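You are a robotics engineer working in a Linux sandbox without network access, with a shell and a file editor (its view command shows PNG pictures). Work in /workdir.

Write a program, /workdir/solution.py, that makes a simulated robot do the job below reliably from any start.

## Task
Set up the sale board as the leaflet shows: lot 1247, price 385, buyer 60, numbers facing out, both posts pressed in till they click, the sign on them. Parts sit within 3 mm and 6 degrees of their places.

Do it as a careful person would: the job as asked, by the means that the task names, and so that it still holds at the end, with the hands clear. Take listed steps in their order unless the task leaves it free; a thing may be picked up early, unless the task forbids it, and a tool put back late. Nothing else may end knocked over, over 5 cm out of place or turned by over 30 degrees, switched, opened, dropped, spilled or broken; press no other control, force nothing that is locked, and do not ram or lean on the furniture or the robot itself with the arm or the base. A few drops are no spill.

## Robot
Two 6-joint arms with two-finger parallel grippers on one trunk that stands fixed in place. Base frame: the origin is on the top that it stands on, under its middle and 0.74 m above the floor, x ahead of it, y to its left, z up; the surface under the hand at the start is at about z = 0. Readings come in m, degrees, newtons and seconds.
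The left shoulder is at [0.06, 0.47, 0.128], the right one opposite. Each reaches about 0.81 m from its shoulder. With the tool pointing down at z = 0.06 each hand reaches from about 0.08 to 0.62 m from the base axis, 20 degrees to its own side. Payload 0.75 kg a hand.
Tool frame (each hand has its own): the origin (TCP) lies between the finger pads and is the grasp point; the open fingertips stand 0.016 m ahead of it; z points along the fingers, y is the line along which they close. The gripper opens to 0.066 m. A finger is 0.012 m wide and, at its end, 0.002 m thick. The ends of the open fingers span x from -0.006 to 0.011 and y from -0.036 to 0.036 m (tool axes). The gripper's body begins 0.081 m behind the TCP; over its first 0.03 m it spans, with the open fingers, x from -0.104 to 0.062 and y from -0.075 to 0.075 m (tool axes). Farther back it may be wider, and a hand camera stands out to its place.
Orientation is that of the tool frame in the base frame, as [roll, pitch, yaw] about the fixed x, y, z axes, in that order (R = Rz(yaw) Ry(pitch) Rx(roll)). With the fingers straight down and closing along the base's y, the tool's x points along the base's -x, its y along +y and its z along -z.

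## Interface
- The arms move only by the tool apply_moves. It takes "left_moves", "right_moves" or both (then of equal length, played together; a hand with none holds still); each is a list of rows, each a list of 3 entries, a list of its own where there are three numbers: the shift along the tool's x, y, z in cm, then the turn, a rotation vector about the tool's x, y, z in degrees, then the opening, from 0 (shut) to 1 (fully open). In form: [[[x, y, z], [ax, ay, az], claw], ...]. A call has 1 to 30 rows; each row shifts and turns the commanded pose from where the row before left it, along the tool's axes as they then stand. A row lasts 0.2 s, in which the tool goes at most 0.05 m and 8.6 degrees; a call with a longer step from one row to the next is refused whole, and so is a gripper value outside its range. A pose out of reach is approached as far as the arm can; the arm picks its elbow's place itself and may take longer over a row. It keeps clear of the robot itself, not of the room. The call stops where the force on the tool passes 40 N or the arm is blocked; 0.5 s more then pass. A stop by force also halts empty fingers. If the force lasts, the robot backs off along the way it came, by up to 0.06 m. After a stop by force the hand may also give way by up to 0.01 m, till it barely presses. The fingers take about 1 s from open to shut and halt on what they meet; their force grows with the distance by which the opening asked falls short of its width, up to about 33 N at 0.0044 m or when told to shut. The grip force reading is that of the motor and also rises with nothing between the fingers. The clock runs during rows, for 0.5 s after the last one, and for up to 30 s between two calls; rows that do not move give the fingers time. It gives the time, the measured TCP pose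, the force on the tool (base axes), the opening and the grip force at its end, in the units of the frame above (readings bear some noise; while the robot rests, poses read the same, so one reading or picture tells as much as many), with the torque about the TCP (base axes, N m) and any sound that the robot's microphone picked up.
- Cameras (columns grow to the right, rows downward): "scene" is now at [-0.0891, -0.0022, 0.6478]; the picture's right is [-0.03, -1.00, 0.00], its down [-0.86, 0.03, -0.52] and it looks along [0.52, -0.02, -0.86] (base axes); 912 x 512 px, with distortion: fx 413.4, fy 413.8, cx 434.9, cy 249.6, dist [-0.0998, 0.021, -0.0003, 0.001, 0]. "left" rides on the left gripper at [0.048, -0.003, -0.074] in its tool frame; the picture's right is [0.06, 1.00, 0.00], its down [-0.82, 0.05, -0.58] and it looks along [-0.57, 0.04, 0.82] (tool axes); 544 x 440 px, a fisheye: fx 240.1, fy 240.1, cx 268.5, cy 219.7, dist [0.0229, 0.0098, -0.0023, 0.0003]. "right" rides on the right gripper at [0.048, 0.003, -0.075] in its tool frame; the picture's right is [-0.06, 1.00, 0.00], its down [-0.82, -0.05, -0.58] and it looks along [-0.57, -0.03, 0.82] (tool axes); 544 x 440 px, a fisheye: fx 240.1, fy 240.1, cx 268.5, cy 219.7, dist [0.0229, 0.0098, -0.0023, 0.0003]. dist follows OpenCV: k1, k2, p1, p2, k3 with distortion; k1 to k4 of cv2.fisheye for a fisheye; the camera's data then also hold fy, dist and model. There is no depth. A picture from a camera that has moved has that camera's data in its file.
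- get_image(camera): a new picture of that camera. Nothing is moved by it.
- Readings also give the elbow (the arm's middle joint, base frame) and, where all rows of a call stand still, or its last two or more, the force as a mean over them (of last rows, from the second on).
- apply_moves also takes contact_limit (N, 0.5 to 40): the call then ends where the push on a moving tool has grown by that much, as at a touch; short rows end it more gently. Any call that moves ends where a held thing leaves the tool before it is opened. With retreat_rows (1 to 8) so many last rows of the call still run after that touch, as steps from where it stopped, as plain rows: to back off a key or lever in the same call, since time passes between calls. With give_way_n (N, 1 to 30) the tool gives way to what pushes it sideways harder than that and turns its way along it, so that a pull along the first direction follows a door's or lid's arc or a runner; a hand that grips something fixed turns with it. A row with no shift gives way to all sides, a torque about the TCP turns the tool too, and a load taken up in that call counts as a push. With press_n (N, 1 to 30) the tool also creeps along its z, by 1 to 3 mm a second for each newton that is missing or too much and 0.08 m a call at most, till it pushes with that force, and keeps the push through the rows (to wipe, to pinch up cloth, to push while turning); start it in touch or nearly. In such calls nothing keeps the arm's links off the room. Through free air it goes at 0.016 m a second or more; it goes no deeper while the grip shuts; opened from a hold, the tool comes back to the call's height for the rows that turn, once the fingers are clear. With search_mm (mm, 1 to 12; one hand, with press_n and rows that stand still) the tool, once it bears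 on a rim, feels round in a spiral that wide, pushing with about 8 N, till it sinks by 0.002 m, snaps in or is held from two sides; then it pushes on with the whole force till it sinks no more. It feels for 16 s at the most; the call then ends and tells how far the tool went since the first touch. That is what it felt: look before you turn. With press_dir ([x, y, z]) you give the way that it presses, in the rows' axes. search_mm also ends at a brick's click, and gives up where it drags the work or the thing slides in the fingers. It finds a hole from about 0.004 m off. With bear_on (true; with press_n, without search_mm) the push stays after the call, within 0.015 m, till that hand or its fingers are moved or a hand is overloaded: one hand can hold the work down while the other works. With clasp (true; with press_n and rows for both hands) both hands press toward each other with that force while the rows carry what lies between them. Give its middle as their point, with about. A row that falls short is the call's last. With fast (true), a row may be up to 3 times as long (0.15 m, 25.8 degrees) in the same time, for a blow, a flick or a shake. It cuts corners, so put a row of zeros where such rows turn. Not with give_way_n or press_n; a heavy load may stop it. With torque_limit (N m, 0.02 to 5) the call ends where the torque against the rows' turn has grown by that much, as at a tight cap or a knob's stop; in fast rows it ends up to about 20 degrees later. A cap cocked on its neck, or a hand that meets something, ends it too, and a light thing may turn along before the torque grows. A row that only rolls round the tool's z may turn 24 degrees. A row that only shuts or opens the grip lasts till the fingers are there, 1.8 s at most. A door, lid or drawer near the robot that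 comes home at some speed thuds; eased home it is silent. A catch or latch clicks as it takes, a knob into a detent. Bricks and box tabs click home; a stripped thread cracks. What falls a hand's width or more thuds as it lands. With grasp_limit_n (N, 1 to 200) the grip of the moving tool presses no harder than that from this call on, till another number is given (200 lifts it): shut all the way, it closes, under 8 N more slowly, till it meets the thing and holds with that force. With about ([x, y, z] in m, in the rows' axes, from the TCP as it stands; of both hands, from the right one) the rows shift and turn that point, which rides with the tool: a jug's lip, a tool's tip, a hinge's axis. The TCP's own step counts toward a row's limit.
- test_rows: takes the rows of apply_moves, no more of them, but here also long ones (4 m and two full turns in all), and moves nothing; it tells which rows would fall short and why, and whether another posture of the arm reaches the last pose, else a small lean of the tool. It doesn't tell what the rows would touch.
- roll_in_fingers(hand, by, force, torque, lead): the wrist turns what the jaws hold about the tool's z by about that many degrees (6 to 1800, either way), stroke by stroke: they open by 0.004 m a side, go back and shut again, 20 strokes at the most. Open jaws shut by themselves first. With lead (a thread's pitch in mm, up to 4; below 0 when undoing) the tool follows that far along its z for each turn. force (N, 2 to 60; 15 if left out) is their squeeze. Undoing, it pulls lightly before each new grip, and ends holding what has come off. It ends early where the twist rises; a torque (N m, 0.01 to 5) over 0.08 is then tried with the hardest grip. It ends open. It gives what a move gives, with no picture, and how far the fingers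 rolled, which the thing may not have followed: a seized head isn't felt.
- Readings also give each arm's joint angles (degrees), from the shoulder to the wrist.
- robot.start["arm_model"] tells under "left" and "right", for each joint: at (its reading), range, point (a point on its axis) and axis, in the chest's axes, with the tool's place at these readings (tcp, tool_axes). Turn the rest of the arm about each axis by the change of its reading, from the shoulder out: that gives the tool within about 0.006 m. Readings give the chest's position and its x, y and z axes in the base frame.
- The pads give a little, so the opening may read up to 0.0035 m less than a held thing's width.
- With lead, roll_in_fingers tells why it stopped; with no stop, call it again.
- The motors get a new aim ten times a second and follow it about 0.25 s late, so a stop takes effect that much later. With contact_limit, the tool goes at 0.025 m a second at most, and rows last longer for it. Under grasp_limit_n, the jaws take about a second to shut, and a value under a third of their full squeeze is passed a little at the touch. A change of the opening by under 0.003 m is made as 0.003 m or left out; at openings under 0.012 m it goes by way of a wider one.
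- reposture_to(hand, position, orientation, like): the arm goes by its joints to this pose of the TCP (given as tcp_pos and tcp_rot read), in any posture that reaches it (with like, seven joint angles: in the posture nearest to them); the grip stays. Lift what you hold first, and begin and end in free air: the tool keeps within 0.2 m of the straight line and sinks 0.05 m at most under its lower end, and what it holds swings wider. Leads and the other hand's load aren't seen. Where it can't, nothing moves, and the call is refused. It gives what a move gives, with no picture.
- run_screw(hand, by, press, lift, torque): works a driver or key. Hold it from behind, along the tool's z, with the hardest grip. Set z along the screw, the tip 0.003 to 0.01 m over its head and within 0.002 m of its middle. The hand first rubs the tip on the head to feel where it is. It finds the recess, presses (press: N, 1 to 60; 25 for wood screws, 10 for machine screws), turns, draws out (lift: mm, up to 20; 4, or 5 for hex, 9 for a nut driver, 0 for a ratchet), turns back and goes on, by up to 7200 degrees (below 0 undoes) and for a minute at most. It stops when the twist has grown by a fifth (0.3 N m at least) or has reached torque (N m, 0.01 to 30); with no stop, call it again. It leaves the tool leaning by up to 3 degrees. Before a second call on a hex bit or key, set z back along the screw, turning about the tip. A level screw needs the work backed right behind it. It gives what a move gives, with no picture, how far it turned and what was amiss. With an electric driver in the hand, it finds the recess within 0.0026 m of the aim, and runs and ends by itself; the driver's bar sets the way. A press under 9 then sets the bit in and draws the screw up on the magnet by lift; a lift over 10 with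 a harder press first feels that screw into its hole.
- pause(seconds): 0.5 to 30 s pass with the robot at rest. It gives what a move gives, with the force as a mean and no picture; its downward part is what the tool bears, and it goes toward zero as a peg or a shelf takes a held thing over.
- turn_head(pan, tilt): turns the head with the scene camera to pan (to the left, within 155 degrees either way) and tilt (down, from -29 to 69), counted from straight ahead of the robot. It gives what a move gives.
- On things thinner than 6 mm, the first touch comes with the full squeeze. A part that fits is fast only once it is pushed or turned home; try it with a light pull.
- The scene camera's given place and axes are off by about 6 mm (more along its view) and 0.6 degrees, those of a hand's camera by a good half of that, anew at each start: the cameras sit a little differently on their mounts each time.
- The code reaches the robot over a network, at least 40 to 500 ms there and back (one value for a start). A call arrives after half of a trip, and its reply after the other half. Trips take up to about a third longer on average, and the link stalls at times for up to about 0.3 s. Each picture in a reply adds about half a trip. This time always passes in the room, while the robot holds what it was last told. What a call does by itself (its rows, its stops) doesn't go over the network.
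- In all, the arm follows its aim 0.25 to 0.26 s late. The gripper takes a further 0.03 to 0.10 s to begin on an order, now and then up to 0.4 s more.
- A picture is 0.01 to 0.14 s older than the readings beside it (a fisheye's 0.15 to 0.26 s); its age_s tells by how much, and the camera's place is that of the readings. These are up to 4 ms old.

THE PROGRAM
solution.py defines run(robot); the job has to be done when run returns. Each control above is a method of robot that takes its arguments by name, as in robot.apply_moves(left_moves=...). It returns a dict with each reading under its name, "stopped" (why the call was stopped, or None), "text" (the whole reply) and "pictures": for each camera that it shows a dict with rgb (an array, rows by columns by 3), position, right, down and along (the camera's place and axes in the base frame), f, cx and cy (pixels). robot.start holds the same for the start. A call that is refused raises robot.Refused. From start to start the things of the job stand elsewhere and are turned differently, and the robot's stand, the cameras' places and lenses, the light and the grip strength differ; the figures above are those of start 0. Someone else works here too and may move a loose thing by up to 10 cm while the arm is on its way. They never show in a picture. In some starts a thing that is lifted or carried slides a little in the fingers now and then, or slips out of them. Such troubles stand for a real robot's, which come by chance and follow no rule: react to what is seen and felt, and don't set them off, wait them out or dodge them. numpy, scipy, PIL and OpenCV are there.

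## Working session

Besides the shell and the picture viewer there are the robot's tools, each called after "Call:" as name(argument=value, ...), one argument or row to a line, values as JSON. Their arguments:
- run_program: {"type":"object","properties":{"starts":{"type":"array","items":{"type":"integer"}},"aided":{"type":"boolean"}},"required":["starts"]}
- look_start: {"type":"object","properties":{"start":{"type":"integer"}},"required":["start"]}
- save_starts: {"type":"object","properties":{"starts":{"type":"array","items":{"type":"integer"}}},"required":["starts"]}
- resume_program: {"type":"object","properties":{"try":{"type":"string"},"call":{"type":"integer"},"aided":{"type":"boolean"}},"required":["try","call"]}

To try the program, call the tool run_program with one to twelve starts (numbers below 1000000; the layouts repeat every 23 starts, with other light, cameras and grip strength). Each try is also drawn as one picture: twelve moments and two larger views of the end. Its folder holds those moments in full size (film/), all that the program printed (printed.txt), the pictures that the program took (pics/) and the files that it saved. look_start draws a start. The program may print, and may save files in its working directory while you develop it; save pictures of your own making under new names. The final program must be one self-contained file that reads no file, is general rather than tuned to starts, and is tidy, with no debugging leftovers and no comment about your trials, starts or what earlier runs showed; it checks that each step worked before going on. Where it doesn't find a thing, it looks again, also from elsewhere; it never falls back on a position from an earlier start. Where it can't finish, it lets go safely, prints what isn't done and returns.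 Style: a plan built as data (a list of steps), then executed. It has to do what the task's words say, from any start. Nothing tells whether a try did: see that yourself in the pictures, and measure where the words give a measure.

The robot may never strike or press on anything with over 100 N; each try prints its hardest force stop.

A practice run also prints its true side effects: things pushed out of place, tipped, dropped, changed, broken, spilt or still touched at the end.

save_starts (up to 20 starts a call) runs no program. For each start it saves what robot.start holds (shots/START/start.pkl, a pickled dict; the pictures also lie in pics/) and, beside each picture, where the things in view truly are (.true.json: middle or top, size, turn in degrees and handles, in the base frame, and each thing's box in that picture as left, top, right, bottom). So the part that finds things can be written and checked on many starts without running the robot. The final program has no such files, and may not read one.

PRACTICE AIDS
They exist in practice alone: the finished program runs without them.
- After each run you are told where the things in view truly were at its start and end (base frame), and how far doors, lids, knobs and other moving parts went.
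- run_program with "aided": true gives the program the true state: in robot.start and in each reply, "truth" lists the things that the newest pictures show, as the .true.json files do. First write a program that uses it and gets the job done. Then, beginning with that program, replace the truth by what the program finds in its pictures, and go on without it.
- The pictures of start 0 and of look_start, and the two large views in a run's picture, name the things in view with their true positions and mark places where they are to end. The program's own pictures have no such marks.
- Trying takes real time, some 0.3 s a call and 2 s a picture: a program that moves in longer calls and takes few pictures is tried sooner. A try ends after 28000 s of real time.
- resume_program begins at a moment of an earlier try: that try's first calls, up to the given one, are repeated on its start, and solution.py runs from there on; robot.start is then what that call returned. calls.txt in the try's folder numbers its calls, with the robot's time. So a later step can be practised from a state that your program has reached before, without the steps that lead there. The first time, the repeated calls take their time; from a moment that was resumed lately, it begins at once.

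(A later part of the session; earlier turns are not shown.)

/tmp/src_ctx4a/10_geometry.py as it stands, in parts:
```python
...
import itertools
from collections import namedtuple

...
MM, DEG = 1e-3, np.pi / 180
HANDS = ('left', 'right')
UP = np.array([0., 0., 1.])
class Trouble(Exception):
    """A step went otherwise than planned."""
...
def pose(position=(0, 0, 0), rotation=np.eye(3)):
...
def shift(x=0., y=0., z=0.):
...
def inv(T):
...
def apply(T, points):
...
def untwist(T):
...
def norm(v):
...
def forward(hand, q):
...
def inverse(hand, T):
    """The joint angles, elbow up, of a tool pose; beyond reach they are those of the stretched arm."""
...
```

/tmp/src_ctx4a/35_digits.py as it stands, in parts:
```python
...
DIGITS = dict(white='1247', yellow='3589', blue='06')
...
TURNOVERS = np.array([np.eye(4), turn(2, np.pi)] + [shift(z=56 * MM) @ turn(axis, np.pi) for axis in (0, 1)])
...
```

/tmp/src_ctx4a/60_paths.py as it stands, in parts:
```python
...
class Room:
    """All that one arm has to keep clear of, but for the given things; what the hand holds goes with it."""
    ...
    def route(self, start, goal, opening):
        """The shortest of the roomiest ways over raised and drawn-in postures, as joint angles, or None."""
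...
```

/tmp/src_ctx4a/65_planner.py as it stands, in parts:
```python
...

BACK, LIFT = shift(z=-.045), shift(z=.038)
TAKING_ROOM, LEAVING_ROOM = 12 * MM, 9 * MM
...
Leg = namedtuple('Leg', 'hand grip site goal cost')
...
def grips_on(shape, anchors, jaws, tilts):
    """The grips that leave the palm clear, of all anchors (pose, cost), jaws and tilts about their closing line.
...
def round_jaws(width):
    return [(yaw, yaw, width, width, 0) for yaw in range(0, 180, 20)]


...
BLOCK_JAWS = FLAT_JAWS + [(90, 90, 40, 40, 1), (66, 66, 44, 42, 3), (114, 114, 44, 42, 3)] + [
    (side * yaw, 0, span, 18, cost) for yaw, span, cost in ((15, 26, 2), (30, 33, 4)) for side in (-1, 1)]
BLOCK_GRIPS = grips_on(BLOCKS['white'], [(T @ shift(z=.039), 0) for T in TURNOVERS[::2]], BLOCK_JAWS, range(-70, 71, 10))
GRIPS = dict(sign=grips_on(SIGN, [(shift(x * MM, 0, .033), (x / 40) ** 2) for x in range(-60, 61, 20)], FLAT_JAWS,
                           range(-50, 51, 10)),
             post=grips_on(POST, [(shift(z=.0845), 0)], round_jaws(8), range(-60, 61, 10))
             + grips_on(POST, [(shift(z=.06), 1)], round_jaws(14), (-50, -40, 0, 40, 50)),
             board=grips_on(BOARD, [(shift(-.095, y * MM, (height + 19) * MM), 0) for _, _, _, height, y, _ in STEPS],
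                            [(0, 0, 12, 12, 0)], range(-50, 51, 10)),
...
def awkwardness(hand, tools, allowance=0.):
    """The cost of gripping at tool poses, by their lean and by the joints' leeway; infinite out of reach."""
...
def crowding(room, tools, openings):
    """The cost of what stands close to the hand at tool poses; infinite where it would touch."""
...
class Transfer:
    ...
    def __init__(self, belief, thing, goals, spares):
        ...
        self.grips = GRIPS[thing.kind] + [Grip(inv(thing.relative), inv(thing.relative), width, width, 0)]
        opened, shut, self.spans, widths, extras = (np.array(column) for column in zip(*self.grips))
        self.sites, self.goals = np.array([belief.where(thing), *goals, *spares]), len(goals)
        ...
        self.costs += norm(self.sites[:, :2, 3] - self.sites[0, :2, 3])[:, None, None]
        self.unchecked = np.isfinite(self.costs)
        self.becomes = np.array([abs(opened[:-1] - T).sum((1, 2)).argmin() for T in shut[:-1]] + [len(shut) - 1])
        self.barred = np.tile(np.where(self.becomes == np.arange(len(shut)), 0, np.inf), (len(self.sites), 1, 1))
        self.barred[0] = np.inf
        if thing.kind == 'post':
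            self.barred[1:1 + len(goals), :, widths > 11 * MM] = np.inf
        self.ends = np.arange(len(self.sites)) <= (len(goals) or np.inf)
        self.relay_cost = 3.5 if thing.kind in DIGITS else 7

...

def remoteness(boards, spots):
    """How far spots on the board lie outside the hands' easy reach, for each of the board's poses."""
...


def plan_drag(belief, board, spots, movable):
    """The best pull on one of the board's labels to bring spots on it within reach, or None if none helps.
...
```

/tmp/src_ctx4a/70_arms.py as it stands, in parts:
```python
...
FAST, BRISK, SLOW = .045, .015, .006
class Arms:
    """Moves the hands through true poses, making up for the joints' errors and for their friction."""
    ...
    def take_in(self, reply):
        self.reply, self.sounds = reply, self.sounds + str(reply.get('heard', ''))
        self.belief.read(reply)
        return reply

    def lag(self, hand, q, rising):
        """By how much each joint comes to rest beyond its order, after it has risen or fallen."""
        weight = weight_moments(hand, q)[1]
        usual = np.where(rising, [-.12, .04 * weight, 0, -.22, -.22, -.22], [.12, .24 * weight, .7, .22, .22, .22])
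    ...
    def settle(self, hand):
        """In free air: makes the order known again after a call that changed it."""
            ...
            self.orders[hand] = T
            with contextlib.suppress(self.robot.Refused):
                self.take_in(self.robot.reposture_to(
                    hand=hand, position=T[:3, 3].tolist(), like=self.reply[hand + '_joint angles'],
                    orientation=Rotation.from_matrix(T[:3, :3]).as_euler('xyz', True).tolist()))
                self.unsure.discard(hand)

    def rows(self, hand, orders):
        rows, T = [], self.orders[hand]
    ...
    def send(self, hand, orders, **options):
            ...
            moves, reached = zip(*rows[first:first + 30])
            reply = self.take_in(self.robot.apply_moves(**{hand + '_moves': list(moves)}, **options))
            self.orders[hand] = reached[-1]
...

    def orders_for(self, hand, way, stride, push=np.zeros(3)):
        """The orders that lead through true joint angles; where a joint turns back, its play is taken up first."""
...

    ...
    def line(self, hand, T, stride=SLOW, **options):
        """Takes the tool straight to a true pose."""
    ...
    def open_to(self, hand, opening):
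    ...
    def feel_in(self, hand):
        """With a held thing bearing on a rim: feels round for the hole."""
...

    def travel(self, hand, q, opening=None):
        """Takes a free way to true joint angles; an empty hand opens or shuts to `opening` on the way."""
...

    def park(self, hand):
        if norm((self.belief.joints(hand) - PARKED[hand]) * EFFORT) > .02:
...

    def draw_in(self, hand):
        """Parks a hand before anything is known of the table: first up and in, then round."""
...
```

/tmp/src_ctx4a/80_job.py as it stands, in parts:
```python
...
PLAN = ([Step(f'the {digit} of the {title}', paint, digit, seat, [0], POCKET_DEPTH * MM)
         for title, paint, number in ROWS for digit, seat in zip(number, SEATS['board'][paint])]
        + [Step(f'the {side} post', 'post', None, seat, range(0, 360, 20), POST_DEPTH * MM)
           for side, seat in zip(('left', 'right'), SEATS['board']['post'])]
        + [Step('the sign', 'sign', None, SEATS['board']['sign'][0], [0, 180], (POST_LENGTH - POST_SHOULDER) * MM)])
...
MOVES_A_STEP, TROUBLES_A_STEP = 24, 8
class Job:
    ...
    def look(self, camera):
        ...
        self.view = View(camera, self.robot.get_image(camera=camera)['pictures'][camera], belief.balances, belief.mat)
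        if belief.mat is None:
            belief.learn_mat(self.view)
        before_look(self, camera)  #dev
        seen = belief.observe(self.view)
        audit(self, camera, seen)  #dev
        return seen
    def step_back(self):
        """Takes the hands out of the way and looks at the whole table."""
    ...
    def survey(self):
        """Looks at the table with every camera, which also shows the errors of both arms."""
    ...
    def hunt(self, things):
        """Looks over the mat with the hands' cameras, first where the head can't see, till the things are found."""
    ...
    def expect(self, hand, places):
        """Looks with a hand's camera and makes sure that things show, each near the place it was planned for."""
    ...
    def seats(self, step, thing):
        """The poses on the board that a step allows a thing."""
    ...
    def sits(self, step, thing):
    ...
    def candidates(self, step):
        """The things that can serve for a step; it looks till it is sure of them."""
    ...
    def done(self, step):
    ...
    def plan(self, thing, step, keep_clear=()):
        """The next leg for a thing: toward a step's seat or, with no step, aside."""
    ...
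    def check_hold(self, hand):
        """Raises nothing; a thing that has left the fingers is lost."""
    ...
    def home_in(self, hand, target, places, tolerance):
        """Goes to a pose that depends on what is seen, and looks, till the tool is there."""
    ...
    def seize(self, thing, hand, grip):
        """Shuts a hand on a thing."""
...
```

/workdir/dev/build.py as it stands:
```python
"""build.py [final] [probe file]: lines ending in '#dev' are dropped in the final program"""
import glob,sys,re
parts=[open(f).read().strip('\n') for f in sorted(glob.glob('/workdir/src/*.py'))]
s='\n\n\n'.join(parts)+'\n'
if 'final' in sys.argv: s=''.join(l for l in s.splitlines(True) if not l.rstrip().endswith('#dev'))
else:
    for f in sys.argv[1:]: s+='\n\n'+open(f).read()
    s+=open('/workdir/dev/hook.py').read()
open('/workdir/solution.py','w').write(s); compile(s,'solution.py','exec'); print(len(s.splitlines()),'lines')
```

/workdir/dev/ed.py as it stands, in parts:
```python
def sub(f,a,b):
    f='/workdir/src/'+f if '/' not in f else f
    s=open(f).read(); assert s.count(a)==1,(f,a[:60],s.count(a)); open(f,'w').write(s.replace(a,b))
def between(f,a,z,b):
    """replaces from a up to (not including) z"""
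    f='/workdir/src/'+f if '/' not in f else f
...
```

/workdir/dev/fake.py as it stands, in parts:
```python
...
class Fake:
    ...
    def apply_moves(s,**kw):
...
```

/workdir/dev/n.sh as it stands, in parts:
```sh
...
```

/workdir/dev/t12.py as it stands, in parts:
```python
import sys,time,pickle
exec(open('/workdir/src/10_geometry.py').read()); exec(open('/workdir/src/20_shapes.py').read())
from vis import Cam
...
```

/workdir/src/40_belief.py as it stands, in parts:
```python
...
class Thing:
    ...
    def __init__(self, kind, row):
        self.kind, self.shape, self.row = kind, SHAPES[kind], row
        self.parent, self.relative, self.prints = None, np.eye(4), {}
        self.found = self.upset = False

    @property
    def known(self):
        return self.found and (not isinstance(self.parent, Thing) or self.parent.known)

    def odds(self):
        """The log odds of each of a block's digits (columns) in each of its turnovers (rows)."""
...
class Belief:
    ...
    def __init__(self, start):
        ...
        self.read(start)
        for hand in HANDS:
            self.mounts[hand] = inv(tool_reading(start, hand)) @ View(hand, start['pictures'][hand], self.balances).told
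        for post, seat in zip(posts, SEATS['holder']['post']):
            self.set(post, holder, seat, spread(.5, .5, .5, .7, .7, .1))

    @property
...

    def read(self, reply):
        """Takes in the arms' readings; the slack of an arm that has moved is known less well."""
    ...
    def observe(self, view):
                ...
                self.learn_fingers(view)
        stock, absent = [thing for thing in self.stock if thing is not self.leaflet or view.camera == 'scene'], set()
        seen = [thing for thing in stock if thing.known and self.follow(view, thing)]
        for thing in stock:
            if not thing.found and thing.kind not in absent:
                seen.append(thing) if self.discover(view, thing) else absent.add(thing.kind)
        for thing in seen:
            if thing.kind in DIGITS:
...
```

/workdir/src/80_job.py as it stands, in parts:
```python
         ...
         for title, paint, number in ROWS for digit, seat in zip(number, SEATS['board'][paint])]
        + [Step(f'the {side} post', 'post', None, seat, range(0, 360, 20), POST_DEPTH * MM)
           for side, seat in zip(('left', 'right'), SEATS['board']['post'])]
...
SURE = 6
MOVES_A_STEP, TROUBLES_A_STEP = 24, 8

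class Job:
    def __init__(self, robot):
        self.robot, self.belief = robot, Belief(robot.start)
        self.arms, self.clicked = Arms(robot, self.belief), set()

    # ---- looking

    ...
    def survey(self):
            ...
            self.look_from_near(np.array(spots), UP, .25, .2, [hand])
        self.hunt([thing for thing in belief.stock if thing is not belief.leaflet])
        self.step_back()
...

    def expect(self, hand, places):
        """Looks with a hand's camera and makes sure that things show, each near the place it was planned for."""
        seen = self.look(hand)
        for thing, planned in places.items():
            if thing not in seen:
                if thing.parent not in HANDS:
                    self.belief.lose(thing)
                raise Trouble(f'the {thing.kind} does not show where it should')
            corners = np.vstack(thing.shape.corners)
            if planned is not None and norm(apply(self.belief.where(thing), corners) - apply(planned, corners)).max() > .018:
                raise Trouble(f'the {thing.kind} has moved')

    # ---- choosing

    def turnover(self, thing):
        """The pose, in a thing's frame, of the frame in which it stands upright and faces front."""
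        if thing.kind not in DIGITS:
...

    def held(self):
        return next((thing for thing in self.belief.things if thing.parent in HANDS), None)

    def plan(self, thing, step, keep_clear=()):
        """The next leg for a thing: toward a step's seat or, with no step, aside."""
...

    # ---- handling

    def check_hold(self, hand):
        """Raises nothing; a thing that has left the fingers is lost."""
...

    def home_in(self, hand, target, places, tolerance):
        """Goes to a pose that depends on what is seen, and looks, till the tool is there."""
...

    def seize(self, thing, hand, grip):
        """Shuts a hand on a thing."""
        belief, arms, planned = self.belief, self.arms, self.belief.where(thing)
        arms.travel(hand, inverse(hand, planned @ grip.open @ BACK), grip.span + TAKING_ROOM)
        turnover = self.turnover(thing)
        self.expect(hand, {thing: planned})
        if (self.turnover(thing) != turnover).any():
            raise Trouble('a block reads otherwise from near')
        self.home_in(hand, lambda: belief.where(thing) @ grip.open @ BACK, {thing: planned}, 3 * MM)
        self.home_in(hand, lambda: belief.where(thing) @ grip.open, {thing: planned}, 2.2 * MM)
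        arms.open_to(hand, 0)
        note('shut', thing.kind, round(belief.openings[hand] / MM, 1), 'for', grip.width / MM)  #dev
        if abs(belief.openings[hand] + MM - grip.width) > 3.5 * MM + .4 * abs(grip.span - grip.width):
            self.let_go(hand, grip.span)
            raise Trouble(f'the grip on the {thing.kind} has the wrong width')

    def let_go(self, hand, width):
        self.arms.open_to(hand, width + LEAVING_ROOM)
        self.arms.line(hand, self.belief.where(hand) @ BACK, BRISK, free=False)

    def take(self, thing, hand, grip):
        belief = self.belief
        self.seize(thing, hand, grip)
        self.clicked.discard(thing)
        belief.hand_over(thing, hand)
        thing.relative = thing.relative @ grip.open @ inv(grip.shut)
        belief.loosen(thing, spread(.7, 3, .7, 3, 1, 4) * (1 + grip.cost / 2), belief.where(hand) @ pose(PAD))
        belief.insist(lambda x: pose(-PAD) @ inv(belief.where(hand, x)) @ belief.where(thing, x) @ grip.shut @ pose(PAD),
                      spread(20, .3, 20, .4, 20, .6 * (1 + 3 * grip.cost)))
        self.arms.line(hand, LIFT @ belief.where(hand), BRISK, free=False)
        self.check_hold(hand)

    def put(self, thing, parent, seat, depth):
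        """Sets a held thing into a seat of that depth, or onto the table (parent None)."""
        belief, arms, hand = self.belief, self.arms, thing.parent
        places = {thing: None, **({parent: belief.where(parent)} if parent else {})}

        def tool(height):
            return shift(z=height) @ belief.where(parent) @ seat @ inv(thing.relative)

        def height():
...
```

```bash
cd /workdir/dev && python - <<'E'
from ed import *
f='40_belief.py'
sub(f,'''        stock, absent = [thing for thing in self.stock if thing is not self.leaflet or view.camera == 'scene'], set()
        seen = [thing for thing in stock if thing.known and self.follow(view, thing)]
        for thing in stock:
            if not thing.found and thing.kind not in absent:
                seen.append(thing) if self.discover(view, thing) else absent.add(thing.kind)
''','''        followed = [thing for thing in self.stock if thing is not self.leaflet or view.camera == 'scene']
        seen, absent = [thing for thing in followed if thing.known and self.follow(view, thing)], set()
        for thing in self.stock:
            if thing.found or thing.kind in absent:
                continue
            if self.discover(view, thing):
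                seen.append(thing)
            else:
                absent.add(thing.kind)
''')
sub(f,'''    def read(self, reply):''','''    @property
    def held(self):
        return next((thing for thing in self.things if thing.parent in HANDS), None)

    def read(self, reply):''')

f='65_planner.py'
sub(f,"for yaw in range(0, 180, 20)]","for yaw in range(0, 180, 15)]")
sub(f,"BLOCK_GRIPS = grips_on(BLOCKS['white'], [(T @ shift(z=.039), 0) for T in TURNOVERS[::2]], BLOCK_JAWS, range(-70, 71, 10))",
"BLOCK_GRIPS = grips_on(BLOCKS['white'], [(T @ shift(z=.035), 0) for T in TURNOVERS[::2]], BLOCK_JAWS,\n                       range(-70, 71, 10))")
sub(f,"(shift(x * MM, 0, .033), (x / 40) ** 2)","(shift(x * MM, 0, .026), (x / 40) ** 2)")
sub(f,'''             post=grips_on(POST, [(shift(z=.0845), 0)], round_jaws(8), range(-60, 61, 10))
             + grips_on(POST, [(shift(z=.06), 1)], round_jaws(14), (-50, -40, 0, 40, 50)),
''','''             post=grips_on(POST, [(shift(z=.066), 0)], round_jaws(14), range(-60, 61, 10)),
             pin=grips_on(POST, [(shift(z=.0845), 0)], round_jaws(8), range(-50, 51, 10)),
''')
sub(f,"BACK, LIFT = shift(z=-.045), shift(z=.038)","BACK, LIFT = shift(z=-.047), shift(z=.038)")
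sub(f,'''        if thing.kind == 'post':
            self.barred[1:1 + len(goals), :, widths > 11 * MM] = np.inf
''','')
sub(f,"opened, shut, self.spans, widths, extras =","opened, shut, self.spans, _, extras =")
sub(f,'''def remoteness(''','''def plan_press(belief, post):
    """The best grip on the pin of a post that stands in its hole, or None."""
    tools, legs = belief.where(post) @ np.array([grip.open for grip in GRIPS['pin']]), []
    for hand in HANDS:
        costs = awkwardness(hand, tools)
        best = np.argsort(costs)[:min(np.isfinite(costs).sum(), 40)]
        if len(best):
            costs[best] += crowding(Room(belief, hand, [post]), tools[best], np.full(len(best), 8 * MM + TAKING_ROOM))
            legs += [Leg(hand, GRIPS['pin'][k], None, None, costs[k]) for k in best if np.isfinite(costs[k])]
    return min(legs, key=lambda leg: leg.cost + post.mishaps * RANDOM.random(), default=None)


def remoteness(''')
sub(f,'''        self.unchecked = np.isfinite(self.costs)
''','''        self.costs += thing.mishaps * RANDOM.random(self.costs.shape[1:]) + thing.mishaps * RANDOM.random((2, 1))
        self.unchecked = np.isfinite(self.costs)
''')
sub('40_belief.py',"        self.found = self.upset = False\n","        self.found, self.upset, self.mishaps = False, False, 0\n")

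f='70_arms.py'
sub(f,'''        self.belief.read(reply)
        return reply
''','''        self.belief.read(reply)
        held = self.belief.held
        if held and self.belief.openings[held.parent] < 5 * MM:
            self.belief.lose(held)
            raise Trouble(f'the {held.name} has slipped from the fingers')
''')
sub(f,'''            with contextlib.suppress(self.robot.Refused):
                self.take_in(self.robot.reposture_to(
                    hand=hand, position=T[:3, 3].tolist(), like=self.reply[hand + '_joint angles'],
                    orientation=Rotation.from_matrix(T[:3, :3]).as_euler('xyz', True).tolist()))
                self.unsure.discard(hand)
''','''            with contextlib.suppress(self.robot.Refused):
                reply = self.robot.reposture_to(
                    hand=hand, position=T[:3, 3].tolist(), like=self.reply[hand + '_joint angles'],
                    orientation=Rotation.from_matrix(T[:3, :3]).as_euler('xyz', True).tolist())
                self.unsure.discard(hand)
                self.take_in(reply)
''')
between(f,"            reply = self.take_in(self.robot.apply_moves","    def orders_for",'''            reply = self.robot.apply_moves(**{hand + '_moves': list(moves)}, **options)
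            cut_short = reply['stopped'] or 'press_n' in options or any('out of reach' in key for key in reply)
            self.orders[hand] = tool_reading(reply, hand) if cut_short else reached[-1]
            if cut_short:
                self.unsure.add(hand)
            self.take_in(reply)
            if cut_short:
                break
        return self.reply

''')
between(f,"    def travel(","    def park(",'''    def travel(self, hand, q, opening=None, short=0.):
        """Takes a free way to true joint angles, or till that far short of them.
        An empty hand opens or shuts to `opening` on the way."""
        self.settle(hand)
        widest = max(self.belief.openings[hand], opening or 0)
        way = Room(self.belief, hand).route(self.belief.joints(hand), q, widest)
        if way is None:
            raise Trouble(f'there is no free way for the {hand} hand')
        if opening is not None:
            self.claws[hand] = round(min(opening / FULL_OPENING, 1.), 3)
        gaps = norm(forward(hand, np.array(way))[:, :3, 3] - forward(hand, q)[:3, 3])
        if (gaps >= short).any():
            self.follow(hand, way[:1 + np.flatnonzero(gaps >= short)[-1]], FAST)

''')
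sub(f,"        gaps = norm(forward(hand, np.array(way))[:, :3, 3] - forward(hand, q)[:3, 3])\n","        tools = forward(hand, np.array(way))\n        gaps = norm(tools[:, :3, 3] - tools[-1, :3, 3])\n")
sub('40_belief.py',"        self.kind, self.shape, self.row = kind, SHAPES[kind], row\n","        self.kind, self.shape, self.row = kind, SHAPES[kind], row\n        self.name = kind + ' block' * (kind in DIGITS)\n")

f='80_job.py'
sub(f,"seat, range(0, 360, 20), POST_DEPTH * MM)","seat, range(0, 360, 15), POST_DEPTH * MM)")
sub(f,'''        for hand in HANDS:
            self.check_hold(hand)
            self.arms.park(hand)
        self.look('scene')
''','''        for hand in HANDS:
            self.arms.park(hand)
        self.look('scene')
''')
sub(f,"self.hunt([thing for thing in belief.stock if thing is not belief.leaflet])","self.hunt(belief.stock)")
between(f,"    def expect(","    # ---- choosing",'''    def expect(self, hand, places):
        """Looks with a hand's camera and makes sure that things show, each near the place it was planned for."""
        seen = self.look(hand)
        for thing, planned in places.items():
            if thing not in seen:
                if thing.found and thing.parent not in HANDS:
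                    self.belief.lose(thing)
                raise Trouble(f'the {thing.name} does not show where it should')
            self.check_place(thing, planned)

    def check_place(self, thing, planned):
        corners = np.vstack(thing.shape.corners)
        if not thing.known or planned is not None and norm(apply(self.belief.where(thing) - planned, corners)).max() > .018:
            raise Trouble(f'the {thing.name} has moved')

''')
between(f,"    def held(self):","    def plan(",'')
between(f,"    # ---- handling","    def home_in(",'''    # ---- handling

''')
between(f,"    def seize(",None,'''    def seize(self, thing, hand, grip):
        """Shuts a hand on a thing."""
        belief, arms = self.belief, self.arms
        places, turnover = {thing: belief.where(thing)}, self.turnover(thing)
        arms.travel(hand, inverse(hand, places[thing] @ grip.open @ BACK), grip.span + TAKING_ROOM)
        self.expect(hand, places)
        if (self.turnover(thing) != turnover).any():
            raise Trouble(f'the {thing.name} reads otherwise from near')
        self.home_in(hand, lambda: belief.where(thing) @ grip.open @ BACK, places, 3 * MM)
        try:
            self.home_in(hand, lambda: belief.where(thing) @ grip.open, places, 2.2 * MM)
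            arms.open_to(hand, 0)
            note('shut', thing.kind, round(belief.openings[hand] / MM, 1), 'for', grip.width / MM)  #dev
            if abs(belief.openings[hand] + MM - grip.width) > 3.5 * MM + .4 * abs(grip.span - grip.width):
                raise Trouble(f'the grip on the {thing.name} has the wrong width')
        except Trouble:
            self.let_go(hand, grip.span)
            raise

    def let_go(self, hand, width):
        self.arms.open_to(hand, width + LEAVING_ROOM)
        self.arms.line(hand, self.belief.where(hand) @ BACK, BRISK, free=False)

    def lift(self, hand):
        self.arms.line(hand, LIFT @ self.belief.where(hand), BRISK, free=False)

    def take(self, thing, hand, grip):
        belief = self.belief
        self.seize(thing, hand, grip)
        self.clicked.discard(thing)
        belief.hand_over(thing, hand)
        thing.relative = thing.relative @ grip.open @ inv(grip.shut)
        belief.loosen(thing, spread(.7, 3, .7, 3, 1, 4) * (1 + grip.cost / 2), belief.where(hand) @ pose(PAD))
        belief.insist(lambda x: pose(-PAD) @ inv(belief.where(hand, x)) @ belief.where(thing, x) @ grip.shut @ pose(PAD),
                      spread(20, .3, 20, .4, 20, .6 * (1 + 3 * grip.cost)))
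        self.lift(hand)

    def put(self, thing, parent, seat, depth):
        """Sets a held thing into a seat of that depth, or onto the table (parent None)."""
        belief, arms, hand = self.belief, self.arms, thing.parent
        places = {thing: None, **({parent: belief.where(parent)} if parent else {})}

        def tool(height):
            return shift(z=height) @ belief.where(parent) @ seat @ inv(thing.relative)

        def height():
            return belief.where(thing)[2, 3] - (belief.where(parent) @ seat)[2, 3]

        def lower(newtons):
            arms.line(hand, shift(z=-height()) @ belief.where(hand), free=False, push=-newtons * UP)
            note('lowered to', round(height() / MM, 1), newtons, np.round(arms.reply[hand + '_wrist_force']))  #dev

        for short in (.12, 0)[parent is None:]:
            arms.travel(hand, inverse(hand, tool(LIFT[2, 3])), short=short)
            belief.loosen(thing, spread(1, .1, 2.5, .2, 1.5, .3), belief.where(hand) @ pose(PAD))
            self.expect(hand, {thing: None} if short else places)
            for what, planned in places.items():
                self.check_place(what, planned)
        if not np.isfinite(awkwardness(hand, tool(0)[None], 2 * DEG)):
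            raise Trouble(f'the {thing.name} has turned in the fingers')
        self.home_in(hand, lambda: tool(LIFT[2, 3]), places, 5 * MM)
        arms.sounds = ''
        try:
            self.home_in(hand, lambda: tool(depth + 5 * MM), places, 1.1 * MM if depth else 4 * MM)
            if depth:
                arms.line(hand, tool(depth - 7 * MM), free=False)
                note('entered', round((depth - height()) / MM, 1))  #dev
                if height() > depth - 3.5 * MM:
                    arms.feel_in(hand)
                    note('felt', round((depth - height()) / MM, 1), arms.reply['text'][-300:])  #dev
                if height() > depth - 2.5 * MM:
                    raise Trouble(f'the {thing.name} does not go in')
            lower(3 if depth else 1.5)
            if depth and height() > 2 * MM:
                lower(9)
        except Trouble:
            self.lift(hand)
            raise
        belief.hand_over(thing, parent)
        belief.loosen(thing, spread(1.5, 1.5, 3, 1.5, 1.5, 1.5))
        if parent:
            belief.loosen(parent, on_table(.4, .15))
        else:
            belief.insist(lambda x: inv(seat) @ belief.where(thing, x), spread(50, 50, .2, .15, .15, 50))
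        self.let_go(hand, belief.openings[hand])
        if thing.kind == 'post' and 'snap' in arms.sounds:
            self.clicked.add(thing)
        self.expect(hand, {thing: None})
        note('put', thing.kind, untwist(inv(seat) @ thing.relative) * np.repeat([1000, 1 / DEG], 3))  #dev

    def press(self, post, hand, grip):
        """Takes a post by its pin and bears down on its shoulder, harder and harder till it clicks."""
        belief, arms = self.belief, self.arms
        self.seize(post, hand, grip)
        on_shoulder, arms.sounds = shift(z=-4 * MM) @ belief.where(hand), ''
        for newtons in (12, 20, 26, 32, 38):
            reply = arms.line(hand, on_shoulder, free=False, push=-newtons * UP)
            note('pressed', newtons, (belief.where(hand) - on_shoulder)[:3, 3] / MM, np.round(reply[hand + '_wrist_force']))  #dev
            if 'snap' in arms.sounds or reply['stopped']:
                break
        arms.line(hand, shift(z=MM) @ belief.where(hand), free=False)
        self.let_go(hand, grip.width)
        belief.loosen(post, spread(.3, .3, 1, .5, .5, 1))
        belief.loosen(belief.board, on_table(.7, .3))
        if 'snap' not in arms.sounds:
            raise Trouble('the post has not clicked')
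        self.clicked.add(post)

    def drag(self, hand, grip, path):
        belief, board = self.belief, self.belief.board
        self.seize(board, hand, grip)
        way = np.array(path[1:]) @ inv(path[0]) @ belief.where(hand)
        self.arms.follow(hand, inverse(hand, way), .01, free=False)
        self.arms.line(hand, belief.where(hand), free=False)
        reached = norm(way[:, :3, 3] - belief.where(hand)[:3, 3]).argmin()
        belief.set(board, None, path[1 + reached], on_table(8, 4))
        self.let_go(hand, grip.width + 8 * MM)
        self.look(hand)
        note('dragged', len(path) - 1, reached + 1, untwist(inv(path[1 + reached]) @ belief.where(board)) * np.repeat([1000, 1 / DEG], 3))  #dev

    def move(self, thing, step, leg, keep_clear=()):
        """Carries out one leg. Once the thing is in the hand, the leg is planned anew for the grip as it is."""
        self.at_hand = thing
        if leg and leg.site is None:
            return self.press(thing, leg.hand, leg.grip)
        if leg and thing.parent not in HANDS:
            self.take(thing, leg.hand, leg.grip)
            leg = self.plan(thing, step, keep_clear)
        if not leg:
            raise Trouble(f'there is no way on for the {thing.name}')
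        if leg.goal is None:
            return self.put(thing, None, leg.site, 0)
        return self.put(thing, self.belief.board, self.seats(step, thing)[leg.goal], step.depth)

    # ---- the whole

    def advance(self, step):
        """Does one move toward a step: with its thing, or to bring the board within reach."""
        belief, held = self.belief, self.belief.held
        things = [thing for thing in self.candidates(step) if thing not in self.clicked]
        things = [thing for thing in things if self.sits(step, thing)] or things
        for hand in HANDS:
            self.arms.park(hand)
        legs = {thing: plan_press(belief, thing) if self.sits(step, thing) else self.plan(thing, step)
                for thing in things if held in (None, thing)}
        thing = min(filter(legs.get, legs), key=lambda thing: legs[thing].cost, default=None)
        if held and not thing:
            return self.move(held, None, self.plan(held, None))
        if not thing or legs[thing].cost > 16 and not held:
            spare = belief.identify('yellow', '9')[0]
            drag = plan_drag(belief, belief.board, np.array([later.seat[:3, 3] for later in PLAN[PLAN.index(step):]]),
                             [other for other in belief.things if other.kind in LIGHT and other is not spare])
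            if drag and drag.blockers:
                lane = [(BOARD, T) for T in drag.path[::-2]]
                note('clearing', len(drag.blockers))  #dev
                return self.move(drag.blockers[0], None, self.plan(drag.blockers[0], None, lane), lane)
            if drag:
                return self.drag(drag.hand, drag.grip, drag.path)
        if not thing:
            raise Trouble(f'{step.name} is out of reach')
        return self.move(thing, step, legs[thing])

    def work(self):
        """Looks, and works at the first step that is not done, till none is left or one goes on failing.
        Gives the steps from that one on."""
        efforts, left = Counter(), PLAN
        while left and efforts[left[0].name] < MOST_EFFORT:
            self.at_hand = None
            try:
                if not self.surveyed:
                    self.survey()
                self.step_back()
                left = list(itertools.dropwhile(self.done, PLAN))
                if left:
                    note('=====', left[0].name)  #dev
                    efforts[left[0].name] += 1
                    self.advance(left[0])
            except (Trouble, self.robot.Refused) as trouble:
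                print(f'At {left[0].name}: {trouble}.')
                note('TROUBLE', trouble)  #dev
                efforts[left[0].name] += 2
                if self.at_hand:
                    self.at_hand.mishaps += 1
        return left

    def withdraw(self):
        """Sets down what is still held, and takes the hands away."""
        belief = self.belief
        for _ in range(3):
            with contextlib.suppress(Trouble, self.robot.Refused):
                if belief.held:
                    self.move(belief.held, None, self.plan(belief.held, None))
        with contextlib.suppress(Trouble, self.robot.Refused):
            if held := belief.held:
                hand, lowest = held.parent, apply(belief.where(held), held.shape.outline)[:, 2].min()
                self.arms.line(hand, shift(z=-lowest) @ belief.where(hand), free=False, contact_limit=15)
                belief.hand_over(held, None)
                self.let_go(hand, belief.openings[hand])
        for hand in HANDS:
            with contextlib.suppress(Trouble, self.robot.Refused):
                self.arms.park(hand)


def run(robot):
    job = Job(robot)
    left = job.work()
    job.withdraw()
    print('Not done: ' + ', '.join(step.name for step in left) + '.' if left else 'The sale board is set up.')
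''')
sub(f,"MOVES_A_STEP, TROUBLES_A_STEP = 24, 8","MOST_EFFORT = 24")
sub(f,"        self.arms, self.clicked = Arms(robot, self.belief), set()\n","        self.arms, self.clicked = Arms(robot, self.belief), set()\n        self.view, self.at_hand, self.surveyed = None, None, False\n")
sub(f,'''        self.hunt(belief.stock)
        self.step_back()
''','''        self.hunt(belief.stock)
        self.surveyed = True
''')
sub(f,'''        for hand in HANDS:
            self.arms.draw_in(hand)
        self.look('scene')
        for hand in HANDS:
            spots''','''        for hand in HANDS if belief.mat is None else ():
            self.arms.draw_in(hand)
        self.step_back()
        for hand in HANDS:
            spots''')
sub('10_geometry.py',"from collections import namedtuple","from collections import Counter, namedtuple")
E
grep -n "def park" -A3 ../src/70_arms.py; cd ..; python dev/build.py
```

```text
136:    def park(self, hand):
137-        if norm((self.belief.joints(hand) - PARKED[hand]) * EFFORT) > .02:
138-            self.travel(hand, PARKED[hand])
139-
1873 lines
```

```bash
cd /workdir/dev && python - <<'E'
from ed import *
f='80_job.py'
sub(f,'''        for hand in HANDS if belief.mat is None else ():
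            self.arms.draw_in(hand)
        self.step_back()
''','''        if belief.mat is None:
            for hand in HANDS:
                self.arms.draw_in(hand)
            self.look('scene')
''')
sub(f,'''                left = list(itertools.dropwhile(self.done, PLAN))
''','''                left = PLAN
                while left and self.done(left[0]):
                    left = left[1:]
''')
E
cd ..; python dev/build.py
```

```text
1876 lines
```

Call:
run_program(
  starts=[0,3,7],
  aided=true,
)

```text
start 0: the program ran to its end; ended at 405 s after 197 calls; force stops 0; side effects: none; picture: runs/015_start0/film.png
truly, at the start (base frame, m): stepped board middle [0.318, -0.094, 0.066], turned -90.0 degrees; figure three block middle [0.132, -0.076, 0.028], turned 142.0 degrees; figure one block middle [0.024, 0.105, 0.028], turned -144.0 degrees; figure zero block middle [0.242, 0.221, 0.028], turned 148.0 degrees; figure seven block middle [0.555, 0.131, 0.028], turned -82.0 degrees; figure five block middle [0.134, 0.121, 0.028], turned 92.0 degrees; figure four block middle [0.503, -0.132, 0.028], turned 8.0 degrees; figure six block middle [0.222, -0.466, 0.028], turned 2.0 degrees; figure eight block middle [0.173, -0.315, 0.028], turned 134.0 degrees; figure two block middle [0.355, -0.308, 0.028], turned 17.0 degrees; red sign middle [0.365, 0.381, 0.025], turned 151.0 degrees; brass post middle [0.443, -0.434, 0.052], turned -106.0 degrees; brass post middle [0.427, -0.487, 0.052], turned -106.0 degrees; post holder middle [0.435, -0.46, 0.012], turned -106.0 degrees; outer cheek middle [0.362, 0.653, 0.015], turned -90.0 degrees; leaflet middle [0.605, -0.39, 0.133], turned -86.0 degrees
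truly, at the end (base frame, m): stepped board middle [0.318, -0.094, 0.066], turned -90.0 degrees; figure three block middle [0.294, -0.119, 0.074], turned -90.0 degrees; figure one block middle [0.35, -0.071, 0.112], turned -89.0 degrees; figure zero block middle [0.242, 0.221, 0.028], turned 148.0 degrees; figure seven block middle [0.35, -0.215, 0.112], turned -89.0 degrees; figure five block middle [0.119, -0.041, 0.028], turned 13.0 degrees; figure four block middle [0.35, -0.167, 0.112], turned -89.0 degrees; figure six block middle [0.222, -0.466, 0.028], turned 2.0 degrees; figure eight block middle [0.294, -0.168, 0.074], turned -89.0 degrees; figure two block middle [0.35, -0.119, 0.112], turned -90.0 degrees; red sign middle [0.365, 0.381, 0.025], turned 151.0 degrees; brass post middle [0.443, -0.434, 0.052], turned -106.0 degrees; brass post middle [0.427, -0.487, 0.052], turned -106.0 degrees; dome nut middle [0.135, 0.585, 0.011], turned -56.0 degrees; middle cheek middle [0.265, 0.659, 0.014], turned -90.0 degrees; post holder middle [0.435, -0.46, 0.012], turned -106.0 degrees
At the 3 of the price: the yellow block has moved.
At the 3 of the price: the 3 of the price is out of reach.
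At the 3 of the price: the 3 of the price is out of reach.
At the 3 of the price: the 3 of the price is out of reach.
At the 3 of the price: the 3 of the price is out of reach.
At the 3 of the price: the 3 of the price is out of reach.
At the 3 of the price: the 3 of the price is out of reach.
At the 3 of the price: the 3 of the price is out of reach.
Not done: the 3 of the price, the 8 of the price, the 5 of the price, the 6 of the buyer, the 0 of the buyer, the left post, the right post, the sign.
calls 198 pictures 77 t 374.8 cpu 84

start 3: the program ran to its end; ended at 613 s after 268 calls; force stops 0; side effects: none; picture: runs/015_start3/film.png
truly, at the start (base frame, m): stepped board middle [0.39, -0.041, 0.066], turned 93.0 degrees; figure three block middle [0.228, 0.394, 0.028], turned 130.0 degrees; figure one block middle [0.139, 0.083, 0.028], turned 103.0 degrees; figure zero block middle [0.487, 0.327, 0.028], turned -52.0 degrees; figure seven block middle [0.189, 0.038, 0.028], turned 142.0 degrees; figure five block middle [0.487, 0.273, 0.028], turned -16.0 degrees; figure four block middle [0.099, 0.057, 0.028], turned -84.0 degrees; figure six block middle [0.419, -0.418, 0.028], turned -171.0 degrees; figure eight block middle [0.128, -0.202, 0.028], turned -67.0 degrees; figure two block middle [0.196, -0.226, 0.028], turned -45.0 degrees; red sign middle [0.398, 0.162, 0.025], turned -1.0 degrees; brass post middle [0.249, -0.335, 0.052], turned -55.0 degrees; brass post middle [0.281, -0.38, 0.052], turned -55.0 degrees; post holder middle [0.265, -0.358, 0.012], turned -55.0 degrees; figure nine block middle [0.305, 0.273, 0.028], turned -87.0 degrees; leaflet middle [0.622, -0.402, 0.133], turned -92.0 degrees
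truly, at the end (base frame, m): stepped board middle [0.39, -0.041, 0.066], turned 93.0 degrees; figure three block middle [0.412, -0.014, 0.074], turned 93.0 degrees; figure one block middle [0.359, -0.065, 0.112], turned 92.0 degrees; figure zero block middle [0.487, 0.327, 0.028], turned -52.0 degrees; figure seven block middle [0.352, 0.079, 0.112], turned 93.0 degrees; figure five block middle [0.408, 0.082, 0.074], turned 93.0 degrees; figure four block middle [0.354, 0.031, 0.112], turned 93.0 degrees; figure six block middle [0.467, 0.035, 0.036], turned 92.0 degrees; figure eight block middle [0.411, 0.034, 0.074], turned 92.0 degrees; figure two block middle [0.356, -0.018, 0.112], turned 92.0 degrees; red sign middle [0.398, 0.162, 0.025], turned -1.0 degrees; brass post middle [0.249, -0.335, 0.052], turned -55.0 degrees; brass post middle [0.281, -0.38, 0.052], turned -55.0 degrees; post holder middle [0.265, -0.358, 0.012], turned -55.0 degrees; figure nine block middle [0.305, 0.273, 0.028], turned -87.0 degrees; dome nut middle [0.135, 0.635, 0.011], turned -56.0 degrees
At the 3 of the price: there is no place to look from.
At the 3 of the price: there is no place to look from.
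At the 3 of the price: there is no place to look from.
At the 3 of the price: there is no place to look from.
At the 3 of the price: there is no place to look from.
At the 3 of the price: there is no place to look from.
At the 3 of the price: there is no place to look from.
At the 3 of the price: there is no place to look from.
At the 3 of the price: there is no place to look from.
At the 3 of the price: there is no place to look from.
At the 3 of the price: there is no place to look from.
At the 3 of the price: there is no place to look from.
Not done: the 3 of the price, the 8 of the price, the 5 of the price, the 6 of the buyer, the 0 of the buyer, the left post, the right post, the sign.
calls 269 pictures 103 t 612.4 cpu 81

start 7: the program ran to its end; ended at 1329 s after 678 calls; force stops 0; side effects: none; picture: runs/015_start7/film.png
truly, at the start (base frame, m): stepped board middle [0.296, -0.059, 0.066], turned -90.0 degrees; figure three block middle [0.371, 0.334, 0.028], turned -42.0 degrees; figure one block middle [0.141, 0.26, 0.028], turned 124.0 degrees; figure zero block middle [0.272, 0.18, 0.028], turned -73.0 degrees; figure seven block middle [0.484, -0.08, 0.028], turned 142.0 degrees; figure five block middle [0.254, 0.381, 0.028], turned 144.0 degrees; figure four block middle [0.156, -0.097, 0.028], turned 74.0 degrees; figure six block middle [0.167, -0.302, 0.028], turned 19.0 degrees; figure eight block middle [0.278, -0.255, 0.028], turned 60.0 degrees; figure two block middle [0.31, -0.484, 0.028], turned -115.0 degrees; red sign middle [0.523, 0.232, 0.025], turned -66.0 degrees; brass post middle [0.377, -0.383, 0.052], turned -88.0 degrees; brass post middle [0.379, -0.439, 0.052], turned -88.0 degrees;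 post holder middle [0.378, -0.411, 0.012], turned -88.0 degrees; leaflet middle [0.577, -0.384, 0.133], turned -91.0 degrees; figure nine block middle [0.305, 0.273, 0.028], turned -87.0 degrees
truly, at the end (base frame, m): stepped board middle [0.295, -0.06, 0.066], turned -89.0 degrees; figure three block middle [0.27, -0.086, 0.074], turned -90.0 degrees; figure one block middle [0.326, -0.036, 0.112], turned -89.0 degrees; figure zero block middle [0.272, 0.18, 0.028], turned -73.0 degrees; figure seven block middle [0.328, -0.18, 0.112], turned -89.0 degrees; figure five block middle [0.254, 0.381, 0.028], turned 144.0 degrees; figure four block middle [0.327, -0.132, 0.112], turned -89.0 degrees; figure six block middle [0.167, -0.302, 0.028], turned 19.0 degrees; figure eight block middle [0.278, -0.255, 0.028], turned 60.0 degrees; figure two block middle [0.326, -0.085, 0.112], turned -90.0 degrees; red sign middle [0.523, 0.232, 0.025], turned -66.0 degrees; brass post middle [0.377, -0.383, 0.052], turned -88.0 degrees; brass post middle [0.379, -0.439, 0.052], turned -88.0 degrees; post holder middle [0.378, -0.411, 0.012], turned -88.0 degrees; figure nine block middle [0.305, 0.273, 0.028], turned -87.0 degrees; dome nut middle [0.135, 0.635, 0.011], turned -56.0 degrees
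Not done: the 3 of the price, the 8 of the price, the 5 of the price, the 6 of the buyer, the 0 of the buyer, the left post, the right post, the sign.
calls 679 pictures 256 t 1329.2 cpu 174
```

```bash
cd /workdir && for s in 0 3 7; do W=130 dev/n.sh 15 $s  'put\|lost\|=====\|TROUB\|miss\|felt' | awk '{k=$3$4$5$6; if (k!=p) print; p=k}' | head -28 | tail -17; echo; done
```

```text
[100 t=201.4] ===== the 7 of the lot
[123 t=243.3] put white [ 0.31 -1.04 0.14 -0.53 -0.08 0.08]
[125 t=249.3] ===== the 3 of the price
[136 t=274.0] miss right white 15 [(70, 0.72, 0.77, 0), (78, 0.82, 0.81, 1)]
[136 t=274.0] miss right white 16 [(20, 0.71, 0.39, 1), (20, 0.71, 0.33, 0)]
[140 t=278.0] miss right white 15 [(52, 0.7, 0.75, 0), (50, 0.87, 0.79, 0)]
[145 t=284.3] put yellow [ 1.42 0.1 -0.54 -0.38 -0.91 -0.32]
[147 t=290.4] miss scene yellow 20 [(25, 0.28, 1.0, 1), (25, 0.42, 1.0, 1)]
[147 t=290.4] ===== the 8 of the price
[159 t=311.2] miss right white 17 [(39, 0.72, 0.27, 0), (41, 1.0, 0.21, 0)]
[159 t=311.2] miss right white 18 [(78, 0.8, 0.8, 0), (77, 1.0, 0.76, 0)]
[168 t=321.4] put yellow [ 0.36 0.2 -0.65 -0.37 -0.84 0.09]
[170 t=327.4] miss scene yellow 19 [(23, 0.31, 1.0, 0), (19, 0.47, 1.0, 10)]
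[170 t=327.4] miss scene yellow 20 [(23, 0.27, 1.0, 1), (24, 0.49, 1.0, 1)]
[170 t=327.4] ===== the 5 of the price
[184 t=350.4] put yellow [-0.99 0.16 0.03 0.01 -0. -0.42]
[187 t=359.3] miss scene yellow 19 [(23, 0.3, 1.0, 0), (19, 0.72, 0.98, 12)]

[126 t=288.1] miss left white 16 [(15, 0.55, 0.26, 0), (16, 0.49, 0.39, 0)]
[135 t=301.8] put yellow [-0.2 -1.11 0.81 -0.48 -1.17 0.04]
[137 t=308.2] ===== the 8 of the price
[151 t=336.9] put yellow [-2.18 -1.36 -0.01 -0. -0. -0.3 ]
[154 t=346.3] ===== the 8 of the price
[169 t=375.7] miss left white 17 [(45, 0.75, 0.7, 1), (43, 1.0, 0.81, 0)]
[174 t=384.0] put yellow [-0.04 -0.69 -0.04 -0.12 0.51 -0.19]
[176 t=390.0] ===== the 5 of the price
[186 t=410.7] miss left yellow 19 [(65, 0.72, 0.94, 0), (65, 0.84, 0.95, 0)]
[188 t=413.9] miss left white 17 [(38, 0.67, 0.23, 0), (40, 0.87, 0.27, 0)]
[193 t=422.7] put yellow [-0.59 -0.57 0.47 0.32 0.17 -0.01]
[195 t=428.4] ===== the 6 of the buyer
[210 t=460.4] put blue [-2.98 -2.3 -0.04 0.01 -0.01 -0.1 ]
[213 t=469.2] ===== the 6 of the buyer
[223 t=489.6] miss left yellow 19 [(26, 0.23, 1.0, 0), (28, 0.47, 1.0, 1)]
[223 t=489.6] miss left yellow 21 [(34, 0.38, 1.0, 1), (36, 0.49, 1.0, 1)]
[225 t=493.2] miss left yellow 19 [(51, 0.24, 0.89, 0), (45, 0.68, 0.81, 16)]

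[94 t=192.3] ===== the 3 of the price
[96 t=199.2] miss left yellow 21 [(66, 0.1, 0.99, 0), (57, 1.0, 1.0, 0)]
[106 t=215.9] miss left white 15 [(73, 0.73, 0.75, 1), (76, 0.91, 0.78, 0)]
[115 t=228.7] put yellow [-0.33 0.51 -0.74 0.26 -0. -0.15]
[117 t=236.0] miss scene yellow 21 [(31, 0.44, 1.0, 0), (32, 0.9, 0.99, 1)]
[117 t=236.0] ===== the 3 of the price
[119 t=244.8] miss right white 16 [(89, 0.58, 0.97, 1), (89, 0.89, 0.97, 1)]
[119 t=244.8] miss right yellow 21 [(67, 0.59, 0.94, 1), (63, 0.93, 0.93, 1)]
[124 t=252.9] miss right white 17 [(75, 0.75, 0.88, 0), (76, 0.91, 0.9, 0)]
[128 t=258.8] miss right white 15 [(45, 0.78, 0.89, 0), (46, 0.98, 0.88, 0)]
[132 t=268.2] felt 14.4 e first touch: [-0.0001, 0.0, -0.0129]
[136 t=273.1] miss right white 15 [(79, 0.59, 0.88, 0), (87, 0.93, 0.93, 0)]
[136 t=273.1] put yellow [-0.22 -0.83 -0.54 -0.45 0.69 0.09]
[139 t=282.3] miss scene yellow 21 [(31, 0.48, 1.0, 0), (32, 0.9, 0.99, 1)]
[139 t=282.3] ===== the 3 of the price
[141 t=290.6] miss right yellow 21 [(66, 0.62, 0.95, 1), (62, 0.96, 0.95, 1)]
[145 t=296.3] miss right white 17 [(40, 0.52, 0.65, 0), (46, 0.89, 0.64, 0)]
```

```bash
cd /workdir/dev && python ov.py 15_0:147:20 15_7:117:21 15_7:119:21 15_7:119:16 15_3:223:19 15_3:225:19
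```

```text
(no output)
```

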